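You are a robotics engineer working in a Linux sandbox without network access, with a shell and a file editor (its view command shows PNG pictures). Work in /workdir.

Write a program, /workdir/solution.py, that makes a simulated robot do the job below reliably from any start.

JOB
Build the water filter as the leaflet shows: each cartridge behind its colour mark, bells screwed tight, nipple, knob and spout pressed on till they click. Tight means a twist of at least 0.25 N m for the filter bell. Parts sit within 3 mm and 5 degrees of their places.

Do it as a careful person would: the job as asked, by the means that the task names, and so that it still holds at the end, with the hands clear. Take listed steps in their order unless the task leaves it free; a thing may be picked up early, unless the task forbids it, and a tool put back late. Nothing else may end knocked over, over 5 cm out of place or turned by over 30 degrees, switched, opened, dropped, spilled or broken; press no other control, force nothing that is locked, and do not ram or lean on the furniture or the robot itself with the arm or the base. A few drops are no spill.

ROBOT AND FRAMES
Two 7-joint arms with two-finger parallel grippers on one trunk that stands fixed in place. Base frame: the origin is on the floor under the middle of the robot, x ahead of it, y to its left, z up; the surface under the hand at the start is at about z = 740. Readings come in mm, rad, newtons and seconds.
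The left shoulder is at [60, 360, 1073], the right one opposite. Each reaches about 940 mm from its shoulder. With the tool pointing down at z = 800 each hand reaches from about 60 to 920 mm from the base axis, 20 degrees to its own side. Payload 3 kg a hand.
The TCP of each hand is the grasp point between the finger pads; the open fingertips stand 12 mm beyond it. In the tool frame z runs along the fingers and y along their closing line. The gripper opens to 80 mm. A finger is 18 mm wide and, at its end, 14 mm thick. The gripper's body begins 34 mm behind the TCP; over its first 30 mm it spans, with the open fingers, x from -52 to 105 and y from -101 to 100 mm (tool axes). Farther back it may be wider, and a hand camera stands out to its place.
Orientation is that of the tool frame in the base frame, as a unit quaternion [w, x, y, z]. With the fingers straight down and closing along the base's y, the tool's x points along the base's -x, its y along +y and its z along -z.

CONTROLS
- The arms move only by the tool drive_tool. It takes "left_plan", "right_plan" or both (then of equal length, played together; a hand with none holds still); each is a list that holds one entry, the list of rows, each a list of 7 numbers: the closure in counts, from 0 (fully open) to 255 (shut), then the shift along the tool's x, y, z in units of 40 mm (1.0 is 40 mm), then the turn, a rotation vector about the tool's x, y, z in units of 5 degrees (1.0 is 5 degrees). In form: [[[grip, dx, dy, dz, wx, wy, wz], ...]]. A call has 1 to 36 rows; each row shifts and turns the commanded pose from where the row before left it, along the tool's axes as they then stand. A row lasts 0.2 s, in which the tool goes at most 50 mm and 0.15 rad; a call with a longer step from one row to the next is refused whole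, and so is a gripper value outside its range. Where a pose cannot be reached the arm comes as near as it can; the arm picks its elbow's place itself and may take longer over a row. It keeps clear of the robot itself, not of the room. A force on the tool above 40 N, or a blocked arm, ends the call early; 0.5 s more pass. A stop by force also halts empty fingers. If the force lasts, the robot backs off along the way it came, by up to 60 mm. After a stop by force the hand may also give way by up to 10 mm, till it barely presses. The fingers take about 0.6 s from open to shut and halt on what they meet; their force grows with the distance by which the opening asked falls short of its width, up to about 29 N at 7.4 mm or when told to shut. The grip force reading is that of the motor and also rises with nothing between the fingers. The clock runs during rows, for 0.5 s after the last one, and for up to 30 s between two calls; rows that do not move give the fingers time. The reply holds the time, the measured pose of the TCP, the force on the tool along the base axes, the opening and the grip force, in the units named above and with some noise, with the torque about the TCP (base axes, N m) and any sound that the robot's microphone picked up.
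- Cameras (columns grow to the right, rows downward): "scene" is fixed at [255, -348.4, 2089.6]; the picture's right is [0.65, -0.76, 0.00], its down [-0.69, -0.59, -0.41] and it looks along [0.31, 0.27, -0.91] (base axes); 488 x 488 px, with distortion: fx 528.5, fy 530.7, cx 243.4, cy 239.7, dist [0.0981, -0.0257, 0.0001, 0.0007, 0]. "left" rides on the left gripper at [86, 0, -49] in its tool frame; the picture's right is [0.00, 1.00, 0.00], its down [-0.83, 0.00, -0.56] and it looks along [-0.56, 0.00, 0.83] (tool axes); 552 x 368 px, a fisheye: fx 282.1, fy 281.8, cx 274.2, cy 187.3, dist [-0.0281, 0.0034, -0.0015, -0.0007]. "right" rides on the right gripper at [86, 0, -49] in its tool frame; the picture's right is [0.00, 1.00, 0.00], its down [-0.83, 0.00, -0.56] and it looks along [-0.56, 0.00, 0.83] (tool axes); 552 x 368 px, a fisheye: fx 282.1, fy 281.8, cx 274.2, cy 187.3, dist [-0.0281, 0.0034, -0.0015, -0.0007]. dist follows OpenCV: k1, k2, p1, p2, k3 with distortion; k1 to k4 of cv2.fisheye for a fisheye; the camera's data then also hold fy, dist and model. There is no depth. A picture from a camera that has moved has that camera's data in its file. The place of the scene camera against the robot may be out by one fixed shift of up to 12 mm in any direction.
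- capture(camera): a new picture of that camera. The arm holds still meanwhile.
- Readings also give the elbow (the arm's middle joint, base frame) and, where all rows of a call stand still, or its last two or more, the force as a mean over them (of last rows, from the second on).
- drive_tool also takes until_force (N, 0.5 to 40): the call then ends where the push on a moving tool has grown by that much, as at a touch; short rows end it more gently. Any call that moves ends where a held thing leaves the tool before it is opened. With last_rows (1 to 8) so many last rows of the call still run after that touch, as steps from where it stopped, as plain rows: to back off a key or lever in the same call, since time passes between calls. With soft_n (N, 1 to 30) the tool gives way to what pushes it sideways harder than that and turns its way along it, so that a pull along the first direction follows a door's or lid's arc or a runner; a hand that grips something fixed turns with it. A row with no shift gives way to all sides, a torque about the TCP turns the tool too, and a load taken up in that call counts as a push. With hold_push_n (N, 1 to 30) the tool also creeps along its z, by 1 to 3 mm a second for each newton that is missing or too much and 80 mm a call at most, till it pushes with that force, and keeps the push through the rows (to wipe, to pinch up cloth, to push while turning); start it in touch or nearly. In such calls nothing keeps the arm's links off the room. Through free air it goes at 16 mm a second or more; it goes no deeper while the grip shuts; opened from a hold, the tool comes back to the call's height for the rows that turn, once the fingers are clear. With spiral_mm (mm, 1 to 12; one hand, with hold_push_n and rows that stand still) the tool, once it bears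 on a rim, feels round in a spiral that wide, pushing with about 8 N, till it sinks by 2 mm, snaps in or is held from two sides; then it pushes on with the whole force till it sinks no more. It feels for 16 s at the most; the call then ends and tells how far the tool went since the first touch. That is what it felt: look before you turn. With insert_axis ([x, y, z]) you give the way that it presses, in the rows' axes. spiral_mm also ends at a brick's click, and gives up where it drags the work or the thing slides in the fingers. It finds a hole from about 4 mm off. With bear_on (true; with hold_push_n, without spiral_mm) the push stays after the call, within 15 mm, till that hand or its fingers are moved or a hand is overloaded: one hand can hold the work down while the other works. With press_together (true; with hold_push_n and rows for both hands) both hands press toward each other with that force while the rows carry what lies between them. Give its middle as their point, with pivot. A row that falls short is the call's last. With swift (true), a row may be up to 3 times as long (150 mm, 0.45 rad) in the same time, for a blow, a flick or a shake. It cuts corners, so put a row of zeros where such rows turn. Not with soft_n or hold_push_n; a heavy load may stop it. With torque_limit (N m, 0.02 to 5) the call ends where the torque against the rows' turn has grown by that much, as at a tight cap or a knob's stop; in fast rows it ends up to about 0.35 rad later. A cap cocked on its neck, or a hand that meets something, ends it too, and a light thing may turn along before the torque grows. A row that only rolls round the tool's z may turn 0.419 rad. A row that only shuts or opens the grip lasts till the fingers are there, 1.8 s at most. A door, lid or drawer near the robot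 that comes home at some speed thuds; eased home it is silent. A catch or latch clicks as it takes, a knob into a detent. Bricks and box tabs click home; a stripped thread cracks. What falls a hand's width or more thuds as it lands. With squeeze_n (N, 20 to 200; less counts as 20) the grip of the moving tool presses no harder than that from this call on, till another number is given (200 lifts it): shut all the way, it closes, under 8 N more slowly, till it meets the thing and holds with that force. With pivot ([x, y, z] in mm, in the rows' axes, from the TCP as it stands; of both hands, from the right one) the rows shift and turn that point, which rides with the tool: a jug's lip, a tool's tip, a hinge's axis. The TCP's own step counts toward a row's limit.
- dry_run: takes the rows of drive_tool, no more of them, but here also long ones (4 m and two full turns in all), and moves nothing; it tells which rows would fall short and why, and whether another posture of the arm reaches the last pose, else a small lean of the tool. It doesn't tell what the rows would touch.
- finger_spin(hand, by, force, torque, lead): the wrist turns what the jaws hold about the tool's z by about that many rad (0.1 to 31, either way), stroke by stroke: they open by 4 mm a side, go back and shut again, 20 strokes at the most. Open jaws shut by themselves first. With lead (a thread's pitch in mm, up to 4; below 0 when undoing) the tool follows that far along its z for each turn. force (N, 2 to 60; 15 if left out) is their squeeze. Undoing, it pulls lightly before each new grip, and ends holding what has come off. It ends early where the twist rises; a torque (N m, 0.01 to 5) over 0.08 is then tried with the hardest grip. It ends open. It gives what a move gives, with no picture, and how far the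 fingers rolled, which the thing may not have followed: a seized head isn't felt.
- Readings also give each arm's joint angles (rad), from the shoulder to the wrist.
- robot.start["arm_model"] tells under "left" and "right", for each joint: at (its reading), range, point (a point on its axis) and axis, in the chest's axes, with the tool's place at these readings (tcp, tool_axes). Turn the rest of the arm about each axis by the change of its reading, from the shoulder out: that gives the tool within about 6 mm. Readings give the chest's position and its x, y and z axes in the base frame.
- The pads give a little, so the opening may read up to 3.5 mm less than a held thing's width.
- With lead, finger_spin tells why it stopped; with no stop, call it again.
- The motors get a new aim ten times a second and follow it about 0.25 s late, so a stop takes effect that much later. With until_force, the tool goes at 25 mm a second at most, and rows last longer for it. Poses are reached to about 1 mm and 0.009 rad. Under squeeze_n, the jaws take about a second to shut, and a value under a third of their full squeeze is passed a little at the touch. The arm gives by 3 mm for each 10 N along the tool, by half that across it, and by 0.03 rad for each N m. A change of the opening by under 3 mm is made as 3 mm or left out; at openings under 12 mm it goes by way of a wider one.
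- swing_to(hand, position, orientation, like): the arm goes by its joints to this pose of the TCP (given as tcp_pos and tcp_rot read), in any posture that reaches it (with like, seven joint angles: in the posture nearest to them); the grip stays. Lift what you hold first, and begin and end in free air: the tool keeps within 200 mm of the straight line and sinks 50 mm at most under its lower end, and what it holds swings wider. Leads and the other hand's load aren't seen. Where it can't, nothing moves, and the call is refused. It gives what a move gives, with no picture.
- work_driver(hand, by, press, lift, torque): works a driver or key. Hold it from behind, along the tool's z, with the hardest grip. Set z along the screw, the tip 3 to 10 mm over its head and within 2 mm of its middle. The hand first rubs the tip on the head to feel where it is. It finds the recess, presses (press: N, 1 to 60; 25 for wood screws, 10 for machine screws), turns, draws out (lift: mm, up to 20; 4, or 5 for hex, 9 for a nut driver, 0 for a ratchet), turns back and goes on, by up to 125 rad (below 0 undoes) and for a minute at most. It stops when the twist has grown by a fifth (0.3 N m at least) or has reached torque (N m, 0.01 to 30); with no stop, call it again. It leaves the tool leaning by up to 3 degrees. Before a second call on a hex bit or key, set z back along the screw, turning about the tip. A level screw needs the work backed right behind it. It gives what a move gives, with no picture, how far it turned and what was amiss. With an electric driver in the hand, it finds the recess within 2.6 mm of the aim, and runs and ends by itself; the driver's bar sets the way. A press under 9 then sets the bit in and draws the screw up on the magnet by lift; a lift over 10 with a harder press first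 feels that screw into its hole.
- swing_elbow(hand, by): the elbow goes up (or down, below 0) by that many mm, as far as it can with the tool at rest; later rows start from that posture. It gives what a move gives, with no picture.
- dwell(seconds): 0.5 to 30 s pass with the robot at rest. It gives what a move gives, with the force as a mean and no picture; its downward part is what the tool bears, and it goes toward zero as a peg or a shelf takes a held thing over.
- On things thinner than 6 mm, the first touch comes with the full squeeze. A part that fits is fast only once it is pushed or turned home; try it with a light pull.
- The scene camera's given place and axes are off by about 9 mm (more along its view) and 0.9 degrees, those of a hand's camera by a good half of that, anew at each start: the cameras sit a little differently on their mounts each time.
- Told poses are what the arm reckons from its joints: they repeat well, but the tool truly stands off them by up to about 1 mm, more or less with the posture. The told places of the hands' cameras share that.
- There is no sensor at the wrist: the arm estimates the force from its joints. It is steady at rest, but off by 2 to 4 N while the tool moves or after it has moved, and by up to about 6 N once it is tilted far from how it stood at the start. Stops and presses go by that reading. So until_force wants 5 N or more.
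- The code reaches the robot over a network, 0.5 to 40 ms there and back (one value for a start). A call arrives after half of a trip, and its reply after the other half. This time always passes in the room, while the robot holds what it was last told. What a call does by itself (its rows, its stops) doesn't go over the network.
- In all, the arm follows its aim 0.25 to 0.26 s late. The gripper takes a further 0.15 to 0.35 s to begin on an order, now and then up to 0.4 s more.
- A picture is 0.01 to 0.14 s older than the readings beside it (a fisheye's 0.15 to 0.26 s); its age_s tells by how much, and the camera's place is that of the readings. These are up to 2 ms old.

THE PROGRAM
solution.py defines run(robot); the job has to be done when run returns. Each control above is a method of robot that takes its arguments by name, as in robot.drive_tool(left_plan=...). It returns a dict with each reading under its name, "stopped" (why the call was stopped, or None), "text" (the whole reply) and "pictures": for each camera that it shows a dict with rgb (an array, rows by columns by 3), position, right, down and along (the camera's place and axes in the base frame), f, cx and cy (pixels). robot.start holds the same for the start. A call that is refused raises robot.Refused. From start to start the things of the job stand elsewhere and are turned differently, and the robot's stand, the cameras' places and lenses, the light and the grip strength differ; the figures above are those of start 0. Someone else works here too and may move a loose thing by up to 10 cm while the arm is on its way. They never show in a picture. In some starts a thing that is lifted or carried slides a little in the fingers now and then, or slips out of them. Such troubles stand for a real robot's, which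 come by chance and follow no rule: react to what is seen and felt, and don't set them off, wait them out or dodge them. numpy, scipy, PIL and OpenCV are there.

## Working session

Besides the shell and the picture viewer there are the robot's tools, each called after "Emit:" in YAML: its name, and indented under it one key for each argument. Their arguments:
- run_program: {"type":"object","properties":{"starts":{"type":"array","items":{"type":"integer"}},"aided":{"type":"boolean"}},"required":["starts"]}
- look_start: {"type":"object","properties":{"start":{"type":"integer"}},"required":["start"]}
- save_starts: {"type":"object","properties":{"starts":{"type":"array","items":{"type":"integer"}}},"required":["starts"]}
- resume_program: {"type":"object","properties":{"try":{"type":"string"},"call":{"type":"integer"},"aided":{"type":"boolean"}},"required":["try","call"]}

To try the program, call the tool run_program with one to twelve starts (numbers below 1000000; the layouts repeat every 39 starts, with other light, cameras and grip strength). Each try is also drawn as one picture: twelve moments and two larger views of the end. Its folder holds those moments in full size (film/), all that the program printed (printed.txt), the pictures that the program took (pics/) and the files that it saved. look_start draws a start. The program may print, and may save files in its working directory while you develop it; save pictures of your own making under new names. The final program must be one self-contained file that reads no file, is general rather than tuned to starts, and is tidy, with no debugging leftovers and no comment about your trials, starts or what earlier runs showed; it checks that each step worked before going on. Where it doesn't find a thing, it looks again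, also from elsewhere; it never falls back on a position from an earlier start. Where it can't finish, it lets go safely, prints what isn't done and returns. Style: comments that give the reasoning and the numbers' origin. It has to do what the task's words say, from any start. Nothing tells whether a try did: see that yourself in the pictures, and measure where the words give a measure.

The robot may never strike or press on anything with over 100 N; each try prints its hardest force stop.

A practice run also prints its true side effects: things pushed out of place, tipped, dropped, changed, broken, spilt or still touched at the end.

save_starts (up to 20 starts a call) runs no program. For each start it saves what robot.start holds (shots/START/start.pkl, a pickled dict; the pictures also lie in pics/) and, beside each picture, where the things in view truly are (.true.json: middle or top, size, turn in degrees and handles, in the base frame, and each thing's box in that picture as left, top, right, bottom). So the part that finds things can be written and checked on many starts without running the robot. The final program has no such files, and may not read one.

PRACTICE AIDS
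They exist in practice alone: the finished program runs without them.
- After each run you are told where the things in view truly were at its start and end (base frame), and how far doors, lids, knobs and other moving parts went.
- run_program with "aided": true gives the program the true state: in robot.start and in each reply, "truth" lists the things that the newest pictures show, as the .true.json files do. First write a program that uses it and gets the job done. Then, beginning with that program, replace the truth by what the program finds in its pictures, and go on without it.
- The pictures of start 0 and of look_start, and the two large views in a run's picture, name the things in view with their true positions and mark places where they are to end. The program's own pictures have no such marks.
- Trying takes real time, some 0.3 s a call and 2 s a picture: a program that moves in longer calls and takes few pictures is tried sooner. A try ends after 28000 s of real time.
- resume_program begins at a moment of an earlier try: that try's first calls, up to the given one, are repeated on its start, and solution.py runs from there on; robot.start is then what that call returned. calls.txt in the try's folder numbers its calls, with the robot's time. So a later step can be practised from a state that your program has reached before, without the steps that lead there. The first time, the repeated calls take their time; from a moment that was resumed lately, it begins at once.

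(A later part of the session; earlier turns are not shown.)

```bash
cd /workdir && wc -l dev/p*.py && cat dev/build.py && cat dev/p1_head.py dev/p2_shapes.py
```

```text
   73 dev/p1_head.py
   93 dev/p2_shapes.py
  223 dev/p3_vision.py
   81 dev/p4_kit.py
  144 dev/p5_hand.py
  495 dev/p6_job.py
   69 dev/p9_debug.py
 1178 total
"""build.py [debug] [stop=NAME] [from=RUN:STEP] [extra=FILE]"""
import sys,re,glob
D='/workdir/dev/'; a=dict((x.split('=',1)+[1])[:2] for x in sys.argv[1:])
src=''.join(open(f).read() for f in sorted(glob.glob(D+'p[1-6]_*.py')))
if a:
    state=skip=None
    if 'from' in a:
        run,step=a['from'].split(':'); skip=[]
        for l in open(glob.glob(f'/workdir/runs/{run}/log.txt')[0]):
            m=re.match(r'\s*[\d.]+ STEP (.*) call (\d+) STATE (.*)',l)
            if m:
                if m[1].startswith(step): state=m[3]; print('resume at call',m[2]); break
                skip.append(m[1])
    if 'skip' in a: skip=(skip or [])+a['skip'].split(',')
    src+=f"\nSTATE = {state}\nSKIP = {skip}\nSTOP = {a.get('stop')!r}\nGO_ON = {'goon' in a}\nATTEMPTS = {a.get('attempts','ATTEMPTS')}\n"
    if 'extra' in a: src+=open(D+a['extra']).read()
    src+=open(D+'p9_debug.py').read()
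compile(src,'s','exec'); open('/workdir/solution.py','w').write(src); print(len(src.split('\n')),'lines')
"""Builds the water filter: seal rings, cartridges, bells, then nipple, knob and spout.

Things are found with the hand cameras, by laying the outline of each part's known shape
over the edges in the picture. Lengths are in mm, angles in degrees, poses are 4 x 4 matrices.
"""
import re
from collections import namedtuple
from dataclasses import dataclass, field, replace
from functools import cached_property

import cv2
import numpy as np
from scipy.ndimage import gaussian_filter
from scipy.spatial.transform import Rotation


# ---------------------------------------------------------------- geometry

def frame(origin=(0, 0, 0), axes=np.eye(3)):
    pose = np.eye(4)
    pose[:3, :3], pose[:3, 3] = axes, origin
    return pose


def turn(rotvec):
    return Rotation.from_rotvec(rotvec, degrees=True).as_matrix()


def upright(x, y, z, yaw=0.0):
    return frame((x, y, z), turn([0, 0, yaw]))


def apply(pose, points):
    return np.asarray(points, float) @ pose[:3, :3].T + pose[:3, 3]


def inverse(pose):
    return frame(-pose[:3, :3].T @ pose[:3, 3], pose[:3, :3].T)


def nudge(pose, twist, pivot):
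    """The pose shifted by twist[:3] and turned by twist[3:] about the point pivot."""
    return frame(pivot + twist[:3], turn(twist[3:])) @ frame(-np.asarray(pivot)) @ pose


def rotvec_of(pose):
    return Rotation.from_matrix(pose[:3, :3]).as_rotvec(degrees=True)


def at_height(pose, z):
    return frame((pose[0, 3], pose[1, 3], z), pose[:3, :3])


def raised(pose, rise):
    return frame((0, 0, rise)) @ pose


def lean_of(pose):
    return np.degrees(np.arccos(np.clip(pose[2, 2], -1, 1)))


def yaw_of(pose):
    return np.degrees(np.arctan2(pose[1, 0], pose[0, 0]))


def unit(v):
    return v / (np.linalg.norm(v, axis=-1, keepdims=True) + 1e-9)


def gap(a, b):
    """Distance between two points as seen from above."""
    return float(np.hypot(a[0] - b[0], a[1] - b[1]))


# ---------------------------------------------------------------- shapes

# An upright cylinder of a part. The letters in `edges` tell which of its edges show well:
# s its two sides, f the near half of its foot, n and b the near and the back half of its top
# rim; with o it is opaque and hides what lies behind it.
Drum = namedtuple("Drum", "r low high edges x y", defaults=(0.0, 0.0))
# A spot of colour at height z, r from the axis (x, y) on the side that faces the camera.
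Spot = namedtuple("Spot", "colour r z x y", defaults=(0.0, 0.0))
TUBE_R = 5.0


@dataclass
class Shape:
    """A part about the middle of its foot: drums, straight edges, the middle line of a bent
    tube, and spots of colour that tell it from things of a like outline."""
    drums: list
    spots: list = field(default_factory=list)
    lines: list = field(default_factory=list)
    tube: list = field(default_factory=list)

    def outline(self, eye):
        """Points on the edges that show from `eye` (own frame), and the edges' directions."""
        spacing = np.linalg.norm(eye) / 90      # about 3 px
        pieces = [segment(a, b, spacing) for a, b in self.lines]
        for d in self.drums:
            facing = np.arctan2(eye[1] - d.y, eye[0] - d.x)
            side = np.arccos(min(1.0, d.r / (gap(eye, (d.x, d.y)) + 1e-9)))
            if "s" in d.edges and side > 0.3:
                for a in (facing - side, facing + side):
                    x, y = d.x + d.r * np.cos(a), d.y + d.r * np.sin(a)
                    pieces.append(segment((x, y, d.low), (x, y, d.high), spacing))
            if "f" in d.edges:
                pieces.append(arc(d, d.low, facing, side, spacing))
            if "n" in d.edges:
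                pieces.append(arc(d, d.high, facing, side, spacing))
            if "b" in d.edges and eye[2] > d.high:
                pieces.append(arc(d, d.high, facing + np.pi, np.pi - side, spacing))
        for a, b in zip(self.tube, self.tube[1:]):
            middle, along = segment(a, b, 1.5 * spacing)
            across = np.cross(along, unit(middle - eye))
            clear = np.linalg.norm(across, axis=1) > 0.4    # a tube seen end on has no sides
            pieces += [((middle + s * TUBE_R * unit(across))[clear], along[clear]) for s in (-1, 1)]
        points, along = (np.vstack(column) for column in zip(*pieces))
        seen = ~self.hides(points, eye, -0.4)    # shrunk, so that it does not hide its own edges
        return points[seen], along[seen]

    def posts(self, pose):
        """The shape as upright posts for the hand to stay clear of: rows of x, y, top, radius."""
        tops = [(d.x, d.y, d.high, d.r) for d in self.drums] + [(x, y, z + TUBE_R, TUBE_R) for x, y, z in self.tube]
        return np.c_[apply(pose, np.array(tops)[:, :3]), np.array(tops)[:, 3]]

    def solid(self, margin):
        """The shape, grown, as something that hides but has no edges to go by."""
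        return Shape([Drum(d.r + margin, d.low - margin, d.high + margin, "o", d.x, d.y) for d in self.drums], tube=self.tube)

    def hides(self, points, eye, margin):
        """Which of the points lie behind this shape, grown by `margin` (all in its own frame)."""
        ray = eye - points
        rise = np.where(np.abs(ray[:, 2]) < 1e-6, 1e-6, ray[:, 2])
        hidden = np.zeros(len(points), bool)
        for d in self.drums:
            if "o" in d.edges:
                ends = (np.array([[d.low - margin], [d.high + margin]]) - points[:, 2]) / rise
                first, last = np.maximum(ends.min(0), 0), np.minimum(ends.max(0), 1)
                to_axis = np.array([d.x, d.y]) - points[:, :2]
                t = (to_axis * ray[:, :2]).sum(1) / ((ray[:, :2] ** 2).sum(1) + 1e-9)
                miss = to_axis - np.clip(t, first, last)[:, None] * ray[:, :2]
                hidden |= (first < last) & (np.linalg.norm(miss, axis=1) < d.r + margin)
        for a, b in zip(self.tube, self.tube[1:]):
            for centre in segment(a, b, 4.0)[0]:
                t = np.clip(((centre - points) * ray).sum(1) / (ray ** 2).sum(1), 0, 1)
                hidden |= np.linalg.norm(points + t[:, None] * ray - centre, axis=1) < TUBE_R + margin
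        return hidden


def fractions(length, spacing):
    n = int(np.ceil(length / spacing))
    return (np.arange(n) + 0.5) / max(n, 1)


def segment(a, b, spacing):
    a, b = np.array(a, float), np.array(b, float)
    t = fractions(np.linalg.norm(b - a), spacing)
    return a + t[:, None] * (b - a), np.tile(unit(b - a), (len(t), 1))


def arc(drum, z, middle, half, spacing):
    a = middle + half * (2 * fractions(2 * half * drum.r, spacing) - 1)
    c, s = np.cos(a), np.sin(a)
    return (np.stack([drum.x + drum.r * c, drum.y + drum.r * s, z + 0 * a], 1),
            np.stack([-s, c, 0 * a], 1))
```

```bash
cd /workdir && cat dev/p3_vision.py dev/p4_kit.py
```

```text
# ---------------------------------------------------------------- vision

# Colours go by the ratios of their channels, wide enough for any colour cast, and by their
# brightness, where 1 is that of the palest tenth of the picture.
COLOURS = {
    "blue": lambda r, g, b: (b > 1.45 * r + 0.03) & (b > 1.1 * g),
    "brass": lambda r, g, b: (b < 0.6 * r) & (g > 0.45 * r) & (g < 1.15 * r),
    "orange": lambda r, g, b: (b < 0.55 * r) & (g < 0.8 * r),
    "white": lambda r, g, b: (g > 0.42) & (b > 0.6 * r) & (np.maximum(g, b) < 1.25 * r),
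    "black": lambda r, g, b: (g < 0.42) & (b > 0.5 * r - 0.03) & (np.maximum(g, b) < 1.35 * r + 0.03),
    "dark": lambda r, g, b: (g < 0.68) & (np.maximum(g, b) < 1.22 * r + 0.03),
}

Edges = namedtuple("Edges", "view points found normals weights")
Sighting = namedtuple("Sighting", "pose score")


class View:
    """One picture of a hand's fisheye camera, with the hand's state at that moment."""

    def __init__(self, picture, tool, opening, mount):
        self.rgb = cv2.GaussianBlur(picture["rgb"].astype(np.float32), (0, 0), 0.7)
        axes = Rotation.from_matrix(np.array([picture[k] for k in ("right", "down", "along")]).T)
        self.told = frame(picture["position"], axes.as_matrix())
        self.focal = np.array([picture["f"], picture["fy"]])
        self.centre = np.array([picture["cx"], picture["cy"]])
        self.bend = [*picture["dist"][::-1], 1.0]
        self.tool, self.opening = tool, opening
        self.in_front = []      # (shape, pose) of things that may hide what is looked for
        self.set_mount(mount)

    def set_mount(self, mount):
        """`mount` is the camera's true pose in the frame of its told one."""
        self.camera = self.told @ mount
        self.eye = self.camera[:3, 3]
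        # Usable: inside the lens circle and off the fingers. A finger is its tip (18 x 14 mm)
        # and the link that flares out from it toward the gripper's body.
        self.usable = np.zeros(self.rgb.shape[:2], np.uint8)
        cv2.circle(self.usable, tuple(int(c) for c in self.centre), 290, 1, -1)
        self.usable[:3] = self.usable[-3:] = self.usable[:, :3] = self.usable[:, -3:] = 0
        for side in (-1, 1):
            for section in (((-1, 13), (15, 13), (18, -8), (-1, -8)), ((6, -6), (18, -2), (48, -34), (22, -34))):
                corners = [(x, side * (self.opening / 2 + y), z) for x in (-10, 10) for y, z in section]
                hull = cv2.convexHull(np.int32(np.round(self.project(apply(self.tool, corners)))))
                cv2.fillConvexPoly(self.usable, hull, 0)

    def project(self, points):
        p = (points - self.eye) @ self.camera[:3, :3]
        off = np.hypot(p[..., 0], p[..., 1]) + 1e-9
        angle = np.arctan2(off, p[..., 2])
        return p[..., :2] * (angle * np.polyval(self.bend, angle ** 2) / off)[..., None] * self.focal + self.centre

    def pixels(self, points):
        """Row and column indices of the points; those outside land on the unusable border."""
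        uv = np.rint(self.project(points)).astype(int)
        return np.clip(uv[..., 1], 0, len(self.rgb) - 1), np.clip(uv[..., 0], 0, self.rgb.shape[1] - 1)

    @cached_property
    def tones(self):
        return self.rgb / np.percentile(self.rgb[self.usable > 0].mean(1), 90)

    @cached_property
    def directions(self):
        """For each pixel, the doubled angle of the colour's gradient as a complex number. Its
        size nears 1 on any edge with a step of over a tenth of the brightness there."""
        gx, gy = (cv2.Sobel(self.rgb, cv2.CV_32F, *d, scale=1 / 8) for d in ((1, 0), (0, 1)))
        xx, yy, xy = (cv2.GaussianBlur((a * b).sum(2), (0, 0), 0.6) for a, b in ((gx, gx), (gy, gy), (gx, gy)))
        floor = (1.5 + 0.05 * self.rgb.mean(2)) ** 2
        return (xx - yy + 2j * xy) / (xx + yy + floor)

    def normals(self, points, along):
        tangent = unit(self.project(points + 0.1 * along) - self.project(points))
        return tangent[..., ::-1] * (-1, 1)

    def outline(self, shape, pose):
        """The shape's outline: points and directions in its own frame, and normals in the picture."""
        points, along = shape.outline(apply(inverse(pose), self.eye))
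        world = apply(pose, points)
        seen = np.ones(len(points), bool)
        for other, place in self.in_front:
            if other is not shape:
                back = inverse(place)
                seen &= ~other.solid(1.5).hides(apply(back, world), apply(back, self.eye), 0.5)
        return points[seen], along[seen], self.normals(world[seen], along[seen] @ pose[:3, :3].T)

    def agreement(self, points, normals, blur=0.0):
        """For each outline in the stack, how well the picture's edges run along it (0 to 1).
        An outline that is mostly out of view scores low."""
        at = self.pixels(points)
        usable = self.usable[at]
        directions = gaussian_filter(self.directions, blur)[at]
        agree = (directions * (normals[..., 0] - 1j * normals[..., 1]) ** 2).real
        return (agree * usable).sum(1) / np.maximum(usable.sum(1), max(0.5 * points.shape[1], 12))

    def scores(self, shape, pose, shifts):
        points, _, normals = self.outline(shape, pose)
        return self.agreement(apply(pose, points) + np.asarray(shifts)[:, None], normals)

    def score(self, shape, pose):
        return float(self.scores(shape, pose, [(0, 0, 0)])[0])

    def coloured(self, shape, pose, shifts):
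        """For each shift of the pose: do most of the shape's spots in view have their colour?"""
        right, seen = np.zeros((2, len(shifts)))
        for spot in shape.spots:
            axis = apply(pose, (spot.x, spot.y, spot.z)) + shifts
            toward = self.eye - axis
            at = self.pixels(axis + spot.r * unit(toward - np.outer(toward @ pose[:3, 2], pose[:3, 2])))
            right += COLOURS[spot.colour](*self.tones[at].T) * self.usable[at]
            seen += self.usable[at]
        return right >= 0.7 * np.maximum(seen, min(1, len(shape.spots)))

    def grid(self, point, *ranges):
        """Shifts within the given ranges of x, y and z, about 1.3 px apart as seen at the point."""
        step = 1.3 * np.linalg.norm(point - self.eye) / self.focal[0]
        ticks = [np.arange(np.ceil(low / step), high / step + 0.01) * step for low, high in ranges]
        return np.stack(np.meshgrid(*ticks), -1).reshape(-1, 3)

    def scan(self, shape, poses, shifts):
        """Sightings of the shape at any of the poses under any of the shifts, the best first."""
        hits = []
        for pose in poses:
            likely = shifts[self.coloured(shape, pose, shifts)]
            # The outline changes little within 40 mm, so one serves each tile of that size.
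            tiles, member = np.unique(np.rint(likely / 40) * 40, axis=0, return_inverse=True)
            for i, tile in enumerate(tiles):
                inside = likely[member.ravel() == i]
                scores = self.scores(shape, frame(tile) @ pose, inside - tile)
                hits.append(Sighting(frame(inside[scores.argmax()]) @ pose, float(scores.max())))
        best = []
        for hit in sorted(hits, key=lambda h: -h.score):
            if all(gap(hit.pose[:3, 3], b.pose[:3, 3]) > 25 for b in best):
                best.append(hit)
        return best

    def search(self, shape, guess, reach, turns=(0,), rises=(0,)):
        """Scans within `reach` of the guess, turned about the vertical and raised as listed."""
        poses = [nudge(guess, np.array([0, 0, rise, 0, 0, angle]), guess[:3, 3]) for angle in turns for rise in rises]
        return self.scan(shape, poses, self.grid(guess[:3, 3], (-reach, reach), (-reach, reach), (0, 0)))

    def match(self, shape, pose, span):
        """Finds, across each point of the outline, the edge that lies within `span` px."""
        points, _, normals = self.outline(shape, pose)
        world = apply(pose, points)
        keep = self.usable[self.pixels(world)] > 0
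        if not keep.any():
            return Edges(self, points[keep], normals[keep], normals[keep], np.zeros(0))
        points, normals, uv = points[keep], normals[keep], self.project(world[keep])
        steps = np.arange(-span - 0.75, span + 0.76, 0.25)
        profile = 0
        for aside in (-1, 0, 1):
            at = uv[:, None] + steps[:, None] * normals[:, None] + aside * normals[:, None, ::-1] * [1, -1]
            profile = profile + cv2.remap(self.rgb, np.float32(at), None, cv2.INTER_CUBIC) / 3
        slope = np.linalg.norm(profile[:, 4:] - profile[:, :-4], axis=2)
        before, peak, after, steps = slope[:, :-2], slope[:, 1:-1], slope[:, 2:], steps[3:-3]
        strength = peak / (1.5 + 0.05 * profile.mean((1, 2)))[:, None]
        merit = np.sqrt(strength) * np.exp(-0.5 * (steps / span) ** 2) * (peak >= before) * (peak > after)
        pick = np.arange(len(uv)), merit.argmax(1)
        vertex = (before - after)[pick] / np.minimum((before - 2 * peak + after)[pick], -1e-6)
        offset = steps[pick[1]] + 0.125 * np.clip(vertex, -1, 1)
        weights = np.clip(strength[pick] / 2 - 0.2, 0, 1) * (merit[pick] > 0)
        return Edges(self, points, uv + offset[:, None] * normals, normals, weights)


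def hunt(views, shape, pose, hinge, low, high):
    """The pose that fits best among those shifted along and turned about the axes of `hinge`
    within these bounds. That is too many for a grid, so the best of some random draws are
    scattered afresh, ever more finely, on ever sharper edges."""
    chance, low, high = np.random.default_rng(0), np.array(low), np.array(high)
    local = inverse(hinge) @ pose
    outlines = [view.outline(shape, pose)[:2] for view in views]
    twists = chance.uniform(low, high, (10000, 6))
    for scatter in (0.1, 0.07, 0.05, 0.035, 0.025, 0.015, 0.01, 0.0):
        axes = (hinge[:3, :3] @ turn(twists[:, 3:])).transpose(0, 2, 1)
        origins = apply(hinge, twists[:, None, :3])
        scores = 0
        for view, (points, along) in zip(views, outlines):
            world = apply(local, points) @ axes + origins
            scores = scores + view.agreement(world, view.normals(world, along @ local[:3, :3].T @ axes), 30 * scatter)
        best = twists[np.argsort(-scores)[:40]]
        twists = np.clip(chance.normal(best.repeat(30, 0), scatter * (high - low)), low, high)
    return hinge @ frame(best[0, :3], turn(best[0, 3:])) @ local


def fit(views, shape, pose, slack, pivot=(0, 0, 0), expected=None):
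    """Refines a pose on the edges of all the views, and scores it in the last of them. `slack`
    tells how far the shape's point `pivot` may plausibly lie off the expected pose (by default
    the given one) along the shape's x, y and z, and how far it may be turned about them."""
    expected = pose if expected is None else expected
    for span in (3, 2, 1.5):
        pose = solve([view.match(shape, pose, span) for view in views], pose, expected, slack, pivot, span)[0]
    return Sighting(pose, views[-1].score(shape, pose))


def solve(matches, pose, expected, slack, pivot, span, mount=None):
    """Gauss-Newton on the distances (px) between outline and edges, with Cauchy weights against
    stray edges. If a camera mount is given, it is solved for as well. Returns pose and mount."""
    sigma = np.r_[np.maximum(slack, 1e-3), (10, 10, 10, 1, 1, 1) if mount is not None else np.full(6, 1e-3)]
    prior = np.kron(np.eye(4), expected[:3, :3].T) / sigma[:, None]
    for scale in np.array([3, 1.5, 1, 1]) * max(0.35, span / 5):
        centre = apply(pose, pivot)
        drift = np.r_[centre - apply(expected, pivot), rotvec_of(pose @ inverse(expected)), np.zeros(6)]
        rows, errors = [prior], [prior @ drift]
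        for view, points, found, normals, weights in matches:
            world = apply(pose, points)
            uv = view.project(world)
            error = ((uv - found) * normals).sum(1)
            slope = np.stack([((view.project(world + 0.01 * e) - uv) * normals).sum(1) * 100 for e in np.eye(3)], 1)
            axes = view.camera[:3, :3]
            row = np.hstack([slope, np.radians(np.cross(world - centre, slope)),
                             -slope @ axes, -np.radians(np.cross(world - view.eye, slope)) @ axes])
            trust = weights / np.sqrt(1 + (error / scale) ** 2)
            rows.append(row * trust[:, None])
            errors.append(error * trust)
        step = -np.linalg.lstsq(np.vstack(rows), np.concatenate(errors), rcond=None)[0]
        pose = nudge(pose, step[:6], centre)
        if mount is not None:
            mount = mount @ frame(step[6:9], turn(step[9:]))
            for edges in matches:
                edges.view.set_mount(mount)
    return pose, mount



# ---------------------------------------------------------------- the kit
# The sizes are the kit's own, measured off its parts. The base's frame lies on the table under
# its middle, x along the row of necks from IN to OUT, y toward its back.

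TABLE = 740.0
CLEAR = TABLE + 185     # hands and loads cross at this height, 25 mm over a mounted bell
DECK = 34.0     # the base's top face
THREAD = 45.0   # a bell's foot where it comes to rest on the neck's thread
NECKS = [(-86, 24), (0, 24), (86, 24)]
INLET, VALVE, OUTLET = (-112.3, -42.9), (43.1, -42.9), (112.3, -42.9)
MARKS = [(x - 30, -65, 19) for x, _ in NECKS]   # the colour marks on the front label

BASE = Shape(
    drums=[Drum(*d, *at) for at in NECKS for d in ((23.3, DECK, 48, "sfbo"), (19.6, 48, 48, "nb"), (6.5, 48, 56, "so"))]
    + [Drum(*d, *at) for at in (INLET, OUTLET) for d in ((10.8, DECK, 48, "sfbo"), (6, 48, 48, "nb"))]
    + [Drum(9.8, DECK, 40.8, "sfbo", *VALVE), Drum(3.8, 41, 51, "so", *VALVE)],
    spots=[Spot("blue", 9, 40, *INLET), Spot("blue", 9, 40, *OUTLET), Spot("blue", 8, 38, *VALVE)],
    lines=[((-129, y, DECK), (129, y, DECK)) for y in (-64.9, 62.9)]
    + [((x, -60, DECK), (x, 58, DECK)) for x in (-133.7, 133.7)])

# The two rails that the rings lie across, about the middle of a ring.
RAILS = Shape([], lines=[((-45, y, 0), (45, y, 0)) for y in (-17.5, -12.5, 12.5, 17.5)])


@dataclass(eq=False)
class Part:
    name: str
    shape: Shape
    count: int
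    rest: float         # its foot above the table, in the tray
    entry: float        # its foot above the table where it meets the rim of its place
    seat: float         # its foot above the table once it is home
    hold: float         # the fingertips' lowest point above its foot
    width: float        # the opening that the jaws read on it
    opening: float      # the opening that leaves room round it and beside its neighbours
    tilt: float = 0.0   # the least lean of the hand toward the robot
    sag: float = 0.0    # how far it leans toward its own x, in the tray
    turns: range = range(1)     # the headings to search, for a part that is not round

    @property
    def is_round(self):
        return len(self.turns) == 1

    @property
    def height(self):
        return self.shape.posts(np.eye(4))[:, 2].max()

    def resting(self, x, y, heading):
        return upright(x, y, TABLE + self.rest, heading) @ frame(axes=turn([0, self.sag, 0]))


def cartridge(colour):
    shape = Shape([Drum(17.9, 0, 96.6, "sfbo"), Drum(7.3, 96.6, 96.6, "nb")],
                  [Spot(colour, 18, z) for z in (20, 40, 60, 80)])
    return Part(f"{colour} cartridge", shape, 1, rest=4, entry=58, seat=DECK, hold=69, width=35.4, opening=56)


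def swan_neck():
    """The spout's middle line: up the stem, round two bends, down to the mouth (along +x)."""
    quarter = np.radians(np.linspace(0, 90, 7))
    return ([(0, 0, 36.4)] + [(30.9 * (1 - np.cos(a)), 0, 108.5 + 30.9 * np.sin(a)) for a in quarter]
            + [(43.9 + 18.3 * np.sin(a), 0, 121.1 + 18.3 * np.cos(a)) for a in quarter] + [(62.2, 0, 103)])


RING = Part("seal ring", Shape([Drum(28.6, 0.2, 3.8, "sfb"), Drum(25.2, 0.2, 0.2, "b"), Drum(25.2, 3.8, 3.8, "n")],
                               [Spot("dark", 27.5, 3), Spot("dark", -26, 3)]),
            3, rest=12, entry=48, seat=DECK, hold=-1.5, width=5.3, opening=20, tilt=12)
CARTRIDGES = {colour: cartridge(colour) for colour in ("white", "black", "orange")}
BELL = Part("bell", Shape([Drum(28.8, 0, 16.5, "sfo"), Drum(26.4, 16.5, 16.5, "n"), Drum(26, 16, 95, "o"),
                           Drum(28.6, 95, 116.6, "sfbo"), Drum(18, 116, 122, "o")],
                          [Spot("blue", 28.8, 8), Spot("blue", 28.6, 106), Spot("blue", 0, 121)]),
            3, rest=4, entry=48, seat=38, hold=98, width=57.5, opening=72)
NIPPLE = Part("nipple", Shape([Drum(9.9, 12.2, 28.5, "sfbo"), Drum(5.2, 28.5, 49.5, "so"), Drum(4.3, 49.5, 49.5, "b")],
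                              [Spot("brass", 9.9, 24), Spot("brass", 5, 38)]),
              1, rest=6, entry=48, seat=36, hold=29.5, width=9.5, opening=36, tilt=25)
KNOB = Part("knob", Shape([Drum(13.3, 0, 21.1, "sfbo")], [Spot("blue", 13, 10), Spot("blue", 0, 21)]),
            1, rest=4, entry=53, seat=40, hold=3.5, width=26.4, opening=40, tilt=15)
SPOUT = Part("spout", Shape([Drum(9.9, 13.4, 36.4, "sfbo")], [Spot("dark", 12, 5)], tube=swan_neck()),
             1, rest=5, entry=48, seat=36, hold=94.5, width=9.5, opening=36, sag=2.5, turns=range(-30, 31, 3))
```

```bash
cd /workdir && cat dev/p5_hand.py
```

```text
# ---------------------------------------------------------------- hands

class Trouble(Exception):
    """Something went amiss that a fresh attempt may cure."""


def aiming(heading, tilt, roll=0.0):
    """Tool axes with the fingers leaning out along `heading`; unrolled, they close level across it."""
    return turn([0, 0, heading]) @ turn([0, -tilt, 0]) @ turn([0, 0, roll]) @ np.diag([-1.0, 1.0, -1.0])


def grasp_at(height, tilt, heading=0.0, aside=0.0):
    """The tool's pose in a part's frame that sets the pads astride the part's axis, with the
    fingertips' lowest corner at `height`. The 17 mm pads have their middle 2.9 mm beyond the TCP."""
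    drop = 9.1 * np.cos(np.radians(tilt)) + 9 * np.sin(np.radians(tilt))
    return frame((0, aside, height + drop), aiming(heading, tilt)) @ frame((0, 0, -2.9))


def standing_off(tool, point):
    """The tool's pose drawn back level, if need be, till the point lies well inside the picture.
    The camera looks 34 degrees beyond the fingers and sees 37 degrees to either side of that."""
    eye, ahead = apply(tool, (86, 0, -49)), unit(-tool[:3, 0] * (1, 1, 0))
    wanted = (eye[2] - point[2]) * np.tan(np.radians(180 - lean_of(tool) + 20))
    return frame(-ahead * max(0, wanted - (point - eye) @ ahead)) @ tool


def headroom(tool, opening, posts):
    """How far the hand, coming down to this pose, stays from the nearest of the posts."""
    half = opening / 2
    boxes = [((-25, -101, -45), (25, 101, -34)), ((-32, -101, -105), (32, 101, -45)),     # body
             ((-53, -17, -88), (-32, 17, -42)), ((32, -22, -90), (112, 22, -48))]         # camera and its mount
    for s in (-1, 1):
        boxes += [((-9, s * half, -8), (9, s * (half + 16), 12)), ((-9, s * half, -34), (9, s * (half + 40), -18))]
    points = apply(tool, np.vstack([
        np.stack(np.meshgrid(*(np.linspace(a, b, int(abs(b - a) / 10) + 2) for a, b in zip(*box))), -1).reshape(-1, 3)
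        for box in boxes]))
    beside = np.linalg.norm(points[:, None, :2] - posts[:, :2], axis=2) - posts[:, 3]
    return np.maximum(beside, points[:, None, 2] - posts[:, 2]).min()


class Hand:
    """One arm with its gripper and camera. Rows are steps from the commanded pose, `aim`, which
    runs ahead of the measured `pose` while the hand presses on something."""

    def __init__(self, robot, side):
        self.robot, self.side = robot, side
        self.outward = 1 if side == "left" else -1
        self.shoulder = np.array([60, 360 * self.outward, 1073])
        self.mount = np.eye(4)
        self.closure = 0
        self.clicked = False
        self.note(robot.start)
        self.aim = self.pose

    def note(self, reply):
        w, *xyz = reply[f"{self.side}_tcp_rot"]
        self.pose = frame(reply[f"{self.side}_tcp_pos"], Rotation.from_quat([*xyz, w]).as_matrix())
        self.opening = reply[f"{self.side}_opening"]
        self.roll = np.degrees(reply[f"{self.side}_joint angles"][6]) * self.outward    # the arms are mirrored
        self.push = reply.get(f"{self.side}_mean force", reply[f"{self.side}_wrist_force"])[2]
        self.clicked |= bool(re.search(r"heard:.*(snap|click)", reply["text"]))
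        return reply

    def still(self, count):
        return [[self.closure, 0, 0, 0, 0, 0, 0]] * count

    def rows_to(self, goal, step):
        """Rows of at most `step` mm and 8 degrees (a row may turn 8.6) from the aim to the goal."""
        way = inverse(self.aim) @ goal
        shift, spin = way[:3, 3], rotvec_of(way)
        count = int(max(1, np.ceil(np.linalg.norm(shift) / step - 1e-6), np.ceil(np.linalg.norm(spin) / 8)))
        self.aim = goal
        return [[self.closure, *(turn(-spin * i / count) @ shift / count / 40).tolist(), *(spin / count / 5).tolist()]
                for i in range(count)]

    def drive(self, rows, **options):
        """Plays the rows. Returns why they were stopped, or None."""
        for i in range(0, len(rows), 36):
            reply = self.note(self.robot.drive_tool(**{f"{self.side}_plan": [rows[i:i + 36]]}, **options))
            if reply["stopped"]:
                self.aim = self.pose
                return reply["stopped"]
        return None

    def move(self, *goals, step=45):
        """Moves through free air. The arm lags by a good row, so a still row after each leg
        keeps it from cutting the corner, and two at the end bring it to rest for a picture.
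        It stops up to a millimetre beside its aim, and much the same after the next short move;
        reckoning that move from the measured pose makes up for it."""
        rows = [row for goal in goals for row in self.rows_to(goal, step) + self.still(1)]
        stopped = self.drive(rows + self.still(1))
        self.aim = self.pose
        if stopped:
            raise Trouble(f"the {self.side} hand was {stopped}")
        if np.linalg.norm(self.pose[:3, 3] - goals[-1][:3, 3]) > 10:
            raise Trouble(f"the {self.side} hand fell short of its goal")

    def travel(self, goal, height):
        """Goes to the goal, with the TCP at `height` or above on the way across."""
        legs = [at_height(pose, height) for pose in (self.aim, goal) if pose[2, 3] < height - 1]
        self.move(*legs, goal)

    def lower(self, goal, force=8, step=5):
        """Goes down to the goal, or till the push has grown by `force`. True if it touched."""
        touched = self.drive(self.rows_to(goal, step) + self.still(2), until_force=force) is not None
        if touched:
            self.aim = at_height(goal, self.pose[2, 3])
        return touched

    def feel_for_hole(self):
        """Lets a part that bears on the rim of its place feel its way in, straight down."""
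        self.drive(self.still(3), hold_push_n=10, spiral_mm=5, insert_axis=(-self.pose[2, :3]).tolist())
        self.aim = self.pose

    def grip(self, opening, squeeze=200):
        self.closure = round(255 * (1 - opening / 80))
        self.drive(self.still(1), squeeze_n=squeeze)

    def holds(self, part):
        """The pads give, so the opening may read up to 3.5 mm under a held thing's width."""
        return self.closure == 255 and abs(self.opening - part.width) < min(3.5, part.width / 2)

    def look(self):
        return View(self.robot.capture(camera=self.side)["pictures"][self.side], self.pose, self.opening, self.mount)

    def park(self):
        """Up and back over its own tray, out of the other arm's way."""
        goal = frame((480, 380 * self.outward, 1060), aiming(0, 0))
        if gap(self.pose[:3, 3], goal[:3, 3]) > 20:
            self.travel(goal, CLEAR + 15)

    def heading_to(self, point):
        return np.degrees(np.arctan2(*(point - self.shoulder)[1::-1]))

    def tilt_to_reach(self, point, heights):
        """The least lean that lets the TCP stand over the point at all these heights. The wrist
        lies 207 mm behind the TCP and 88 mm toward the shoulder, and keeps 8 mm short of the
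        719 mm that the stretched arm spans."""
        tilts = np.radians(np.arange(35))[:, None]
        out = gap(point, self.shoulder) - 88 * np.cos(tilts) - 207 * np.sin(tilts)
        up = np.array(heights) + 207 * np.cos(tilts) - 88 * np.sin(tilts) - self.shoulder[2]
        return int((np.hypot(out, up).max(1) > 711).sum())
```

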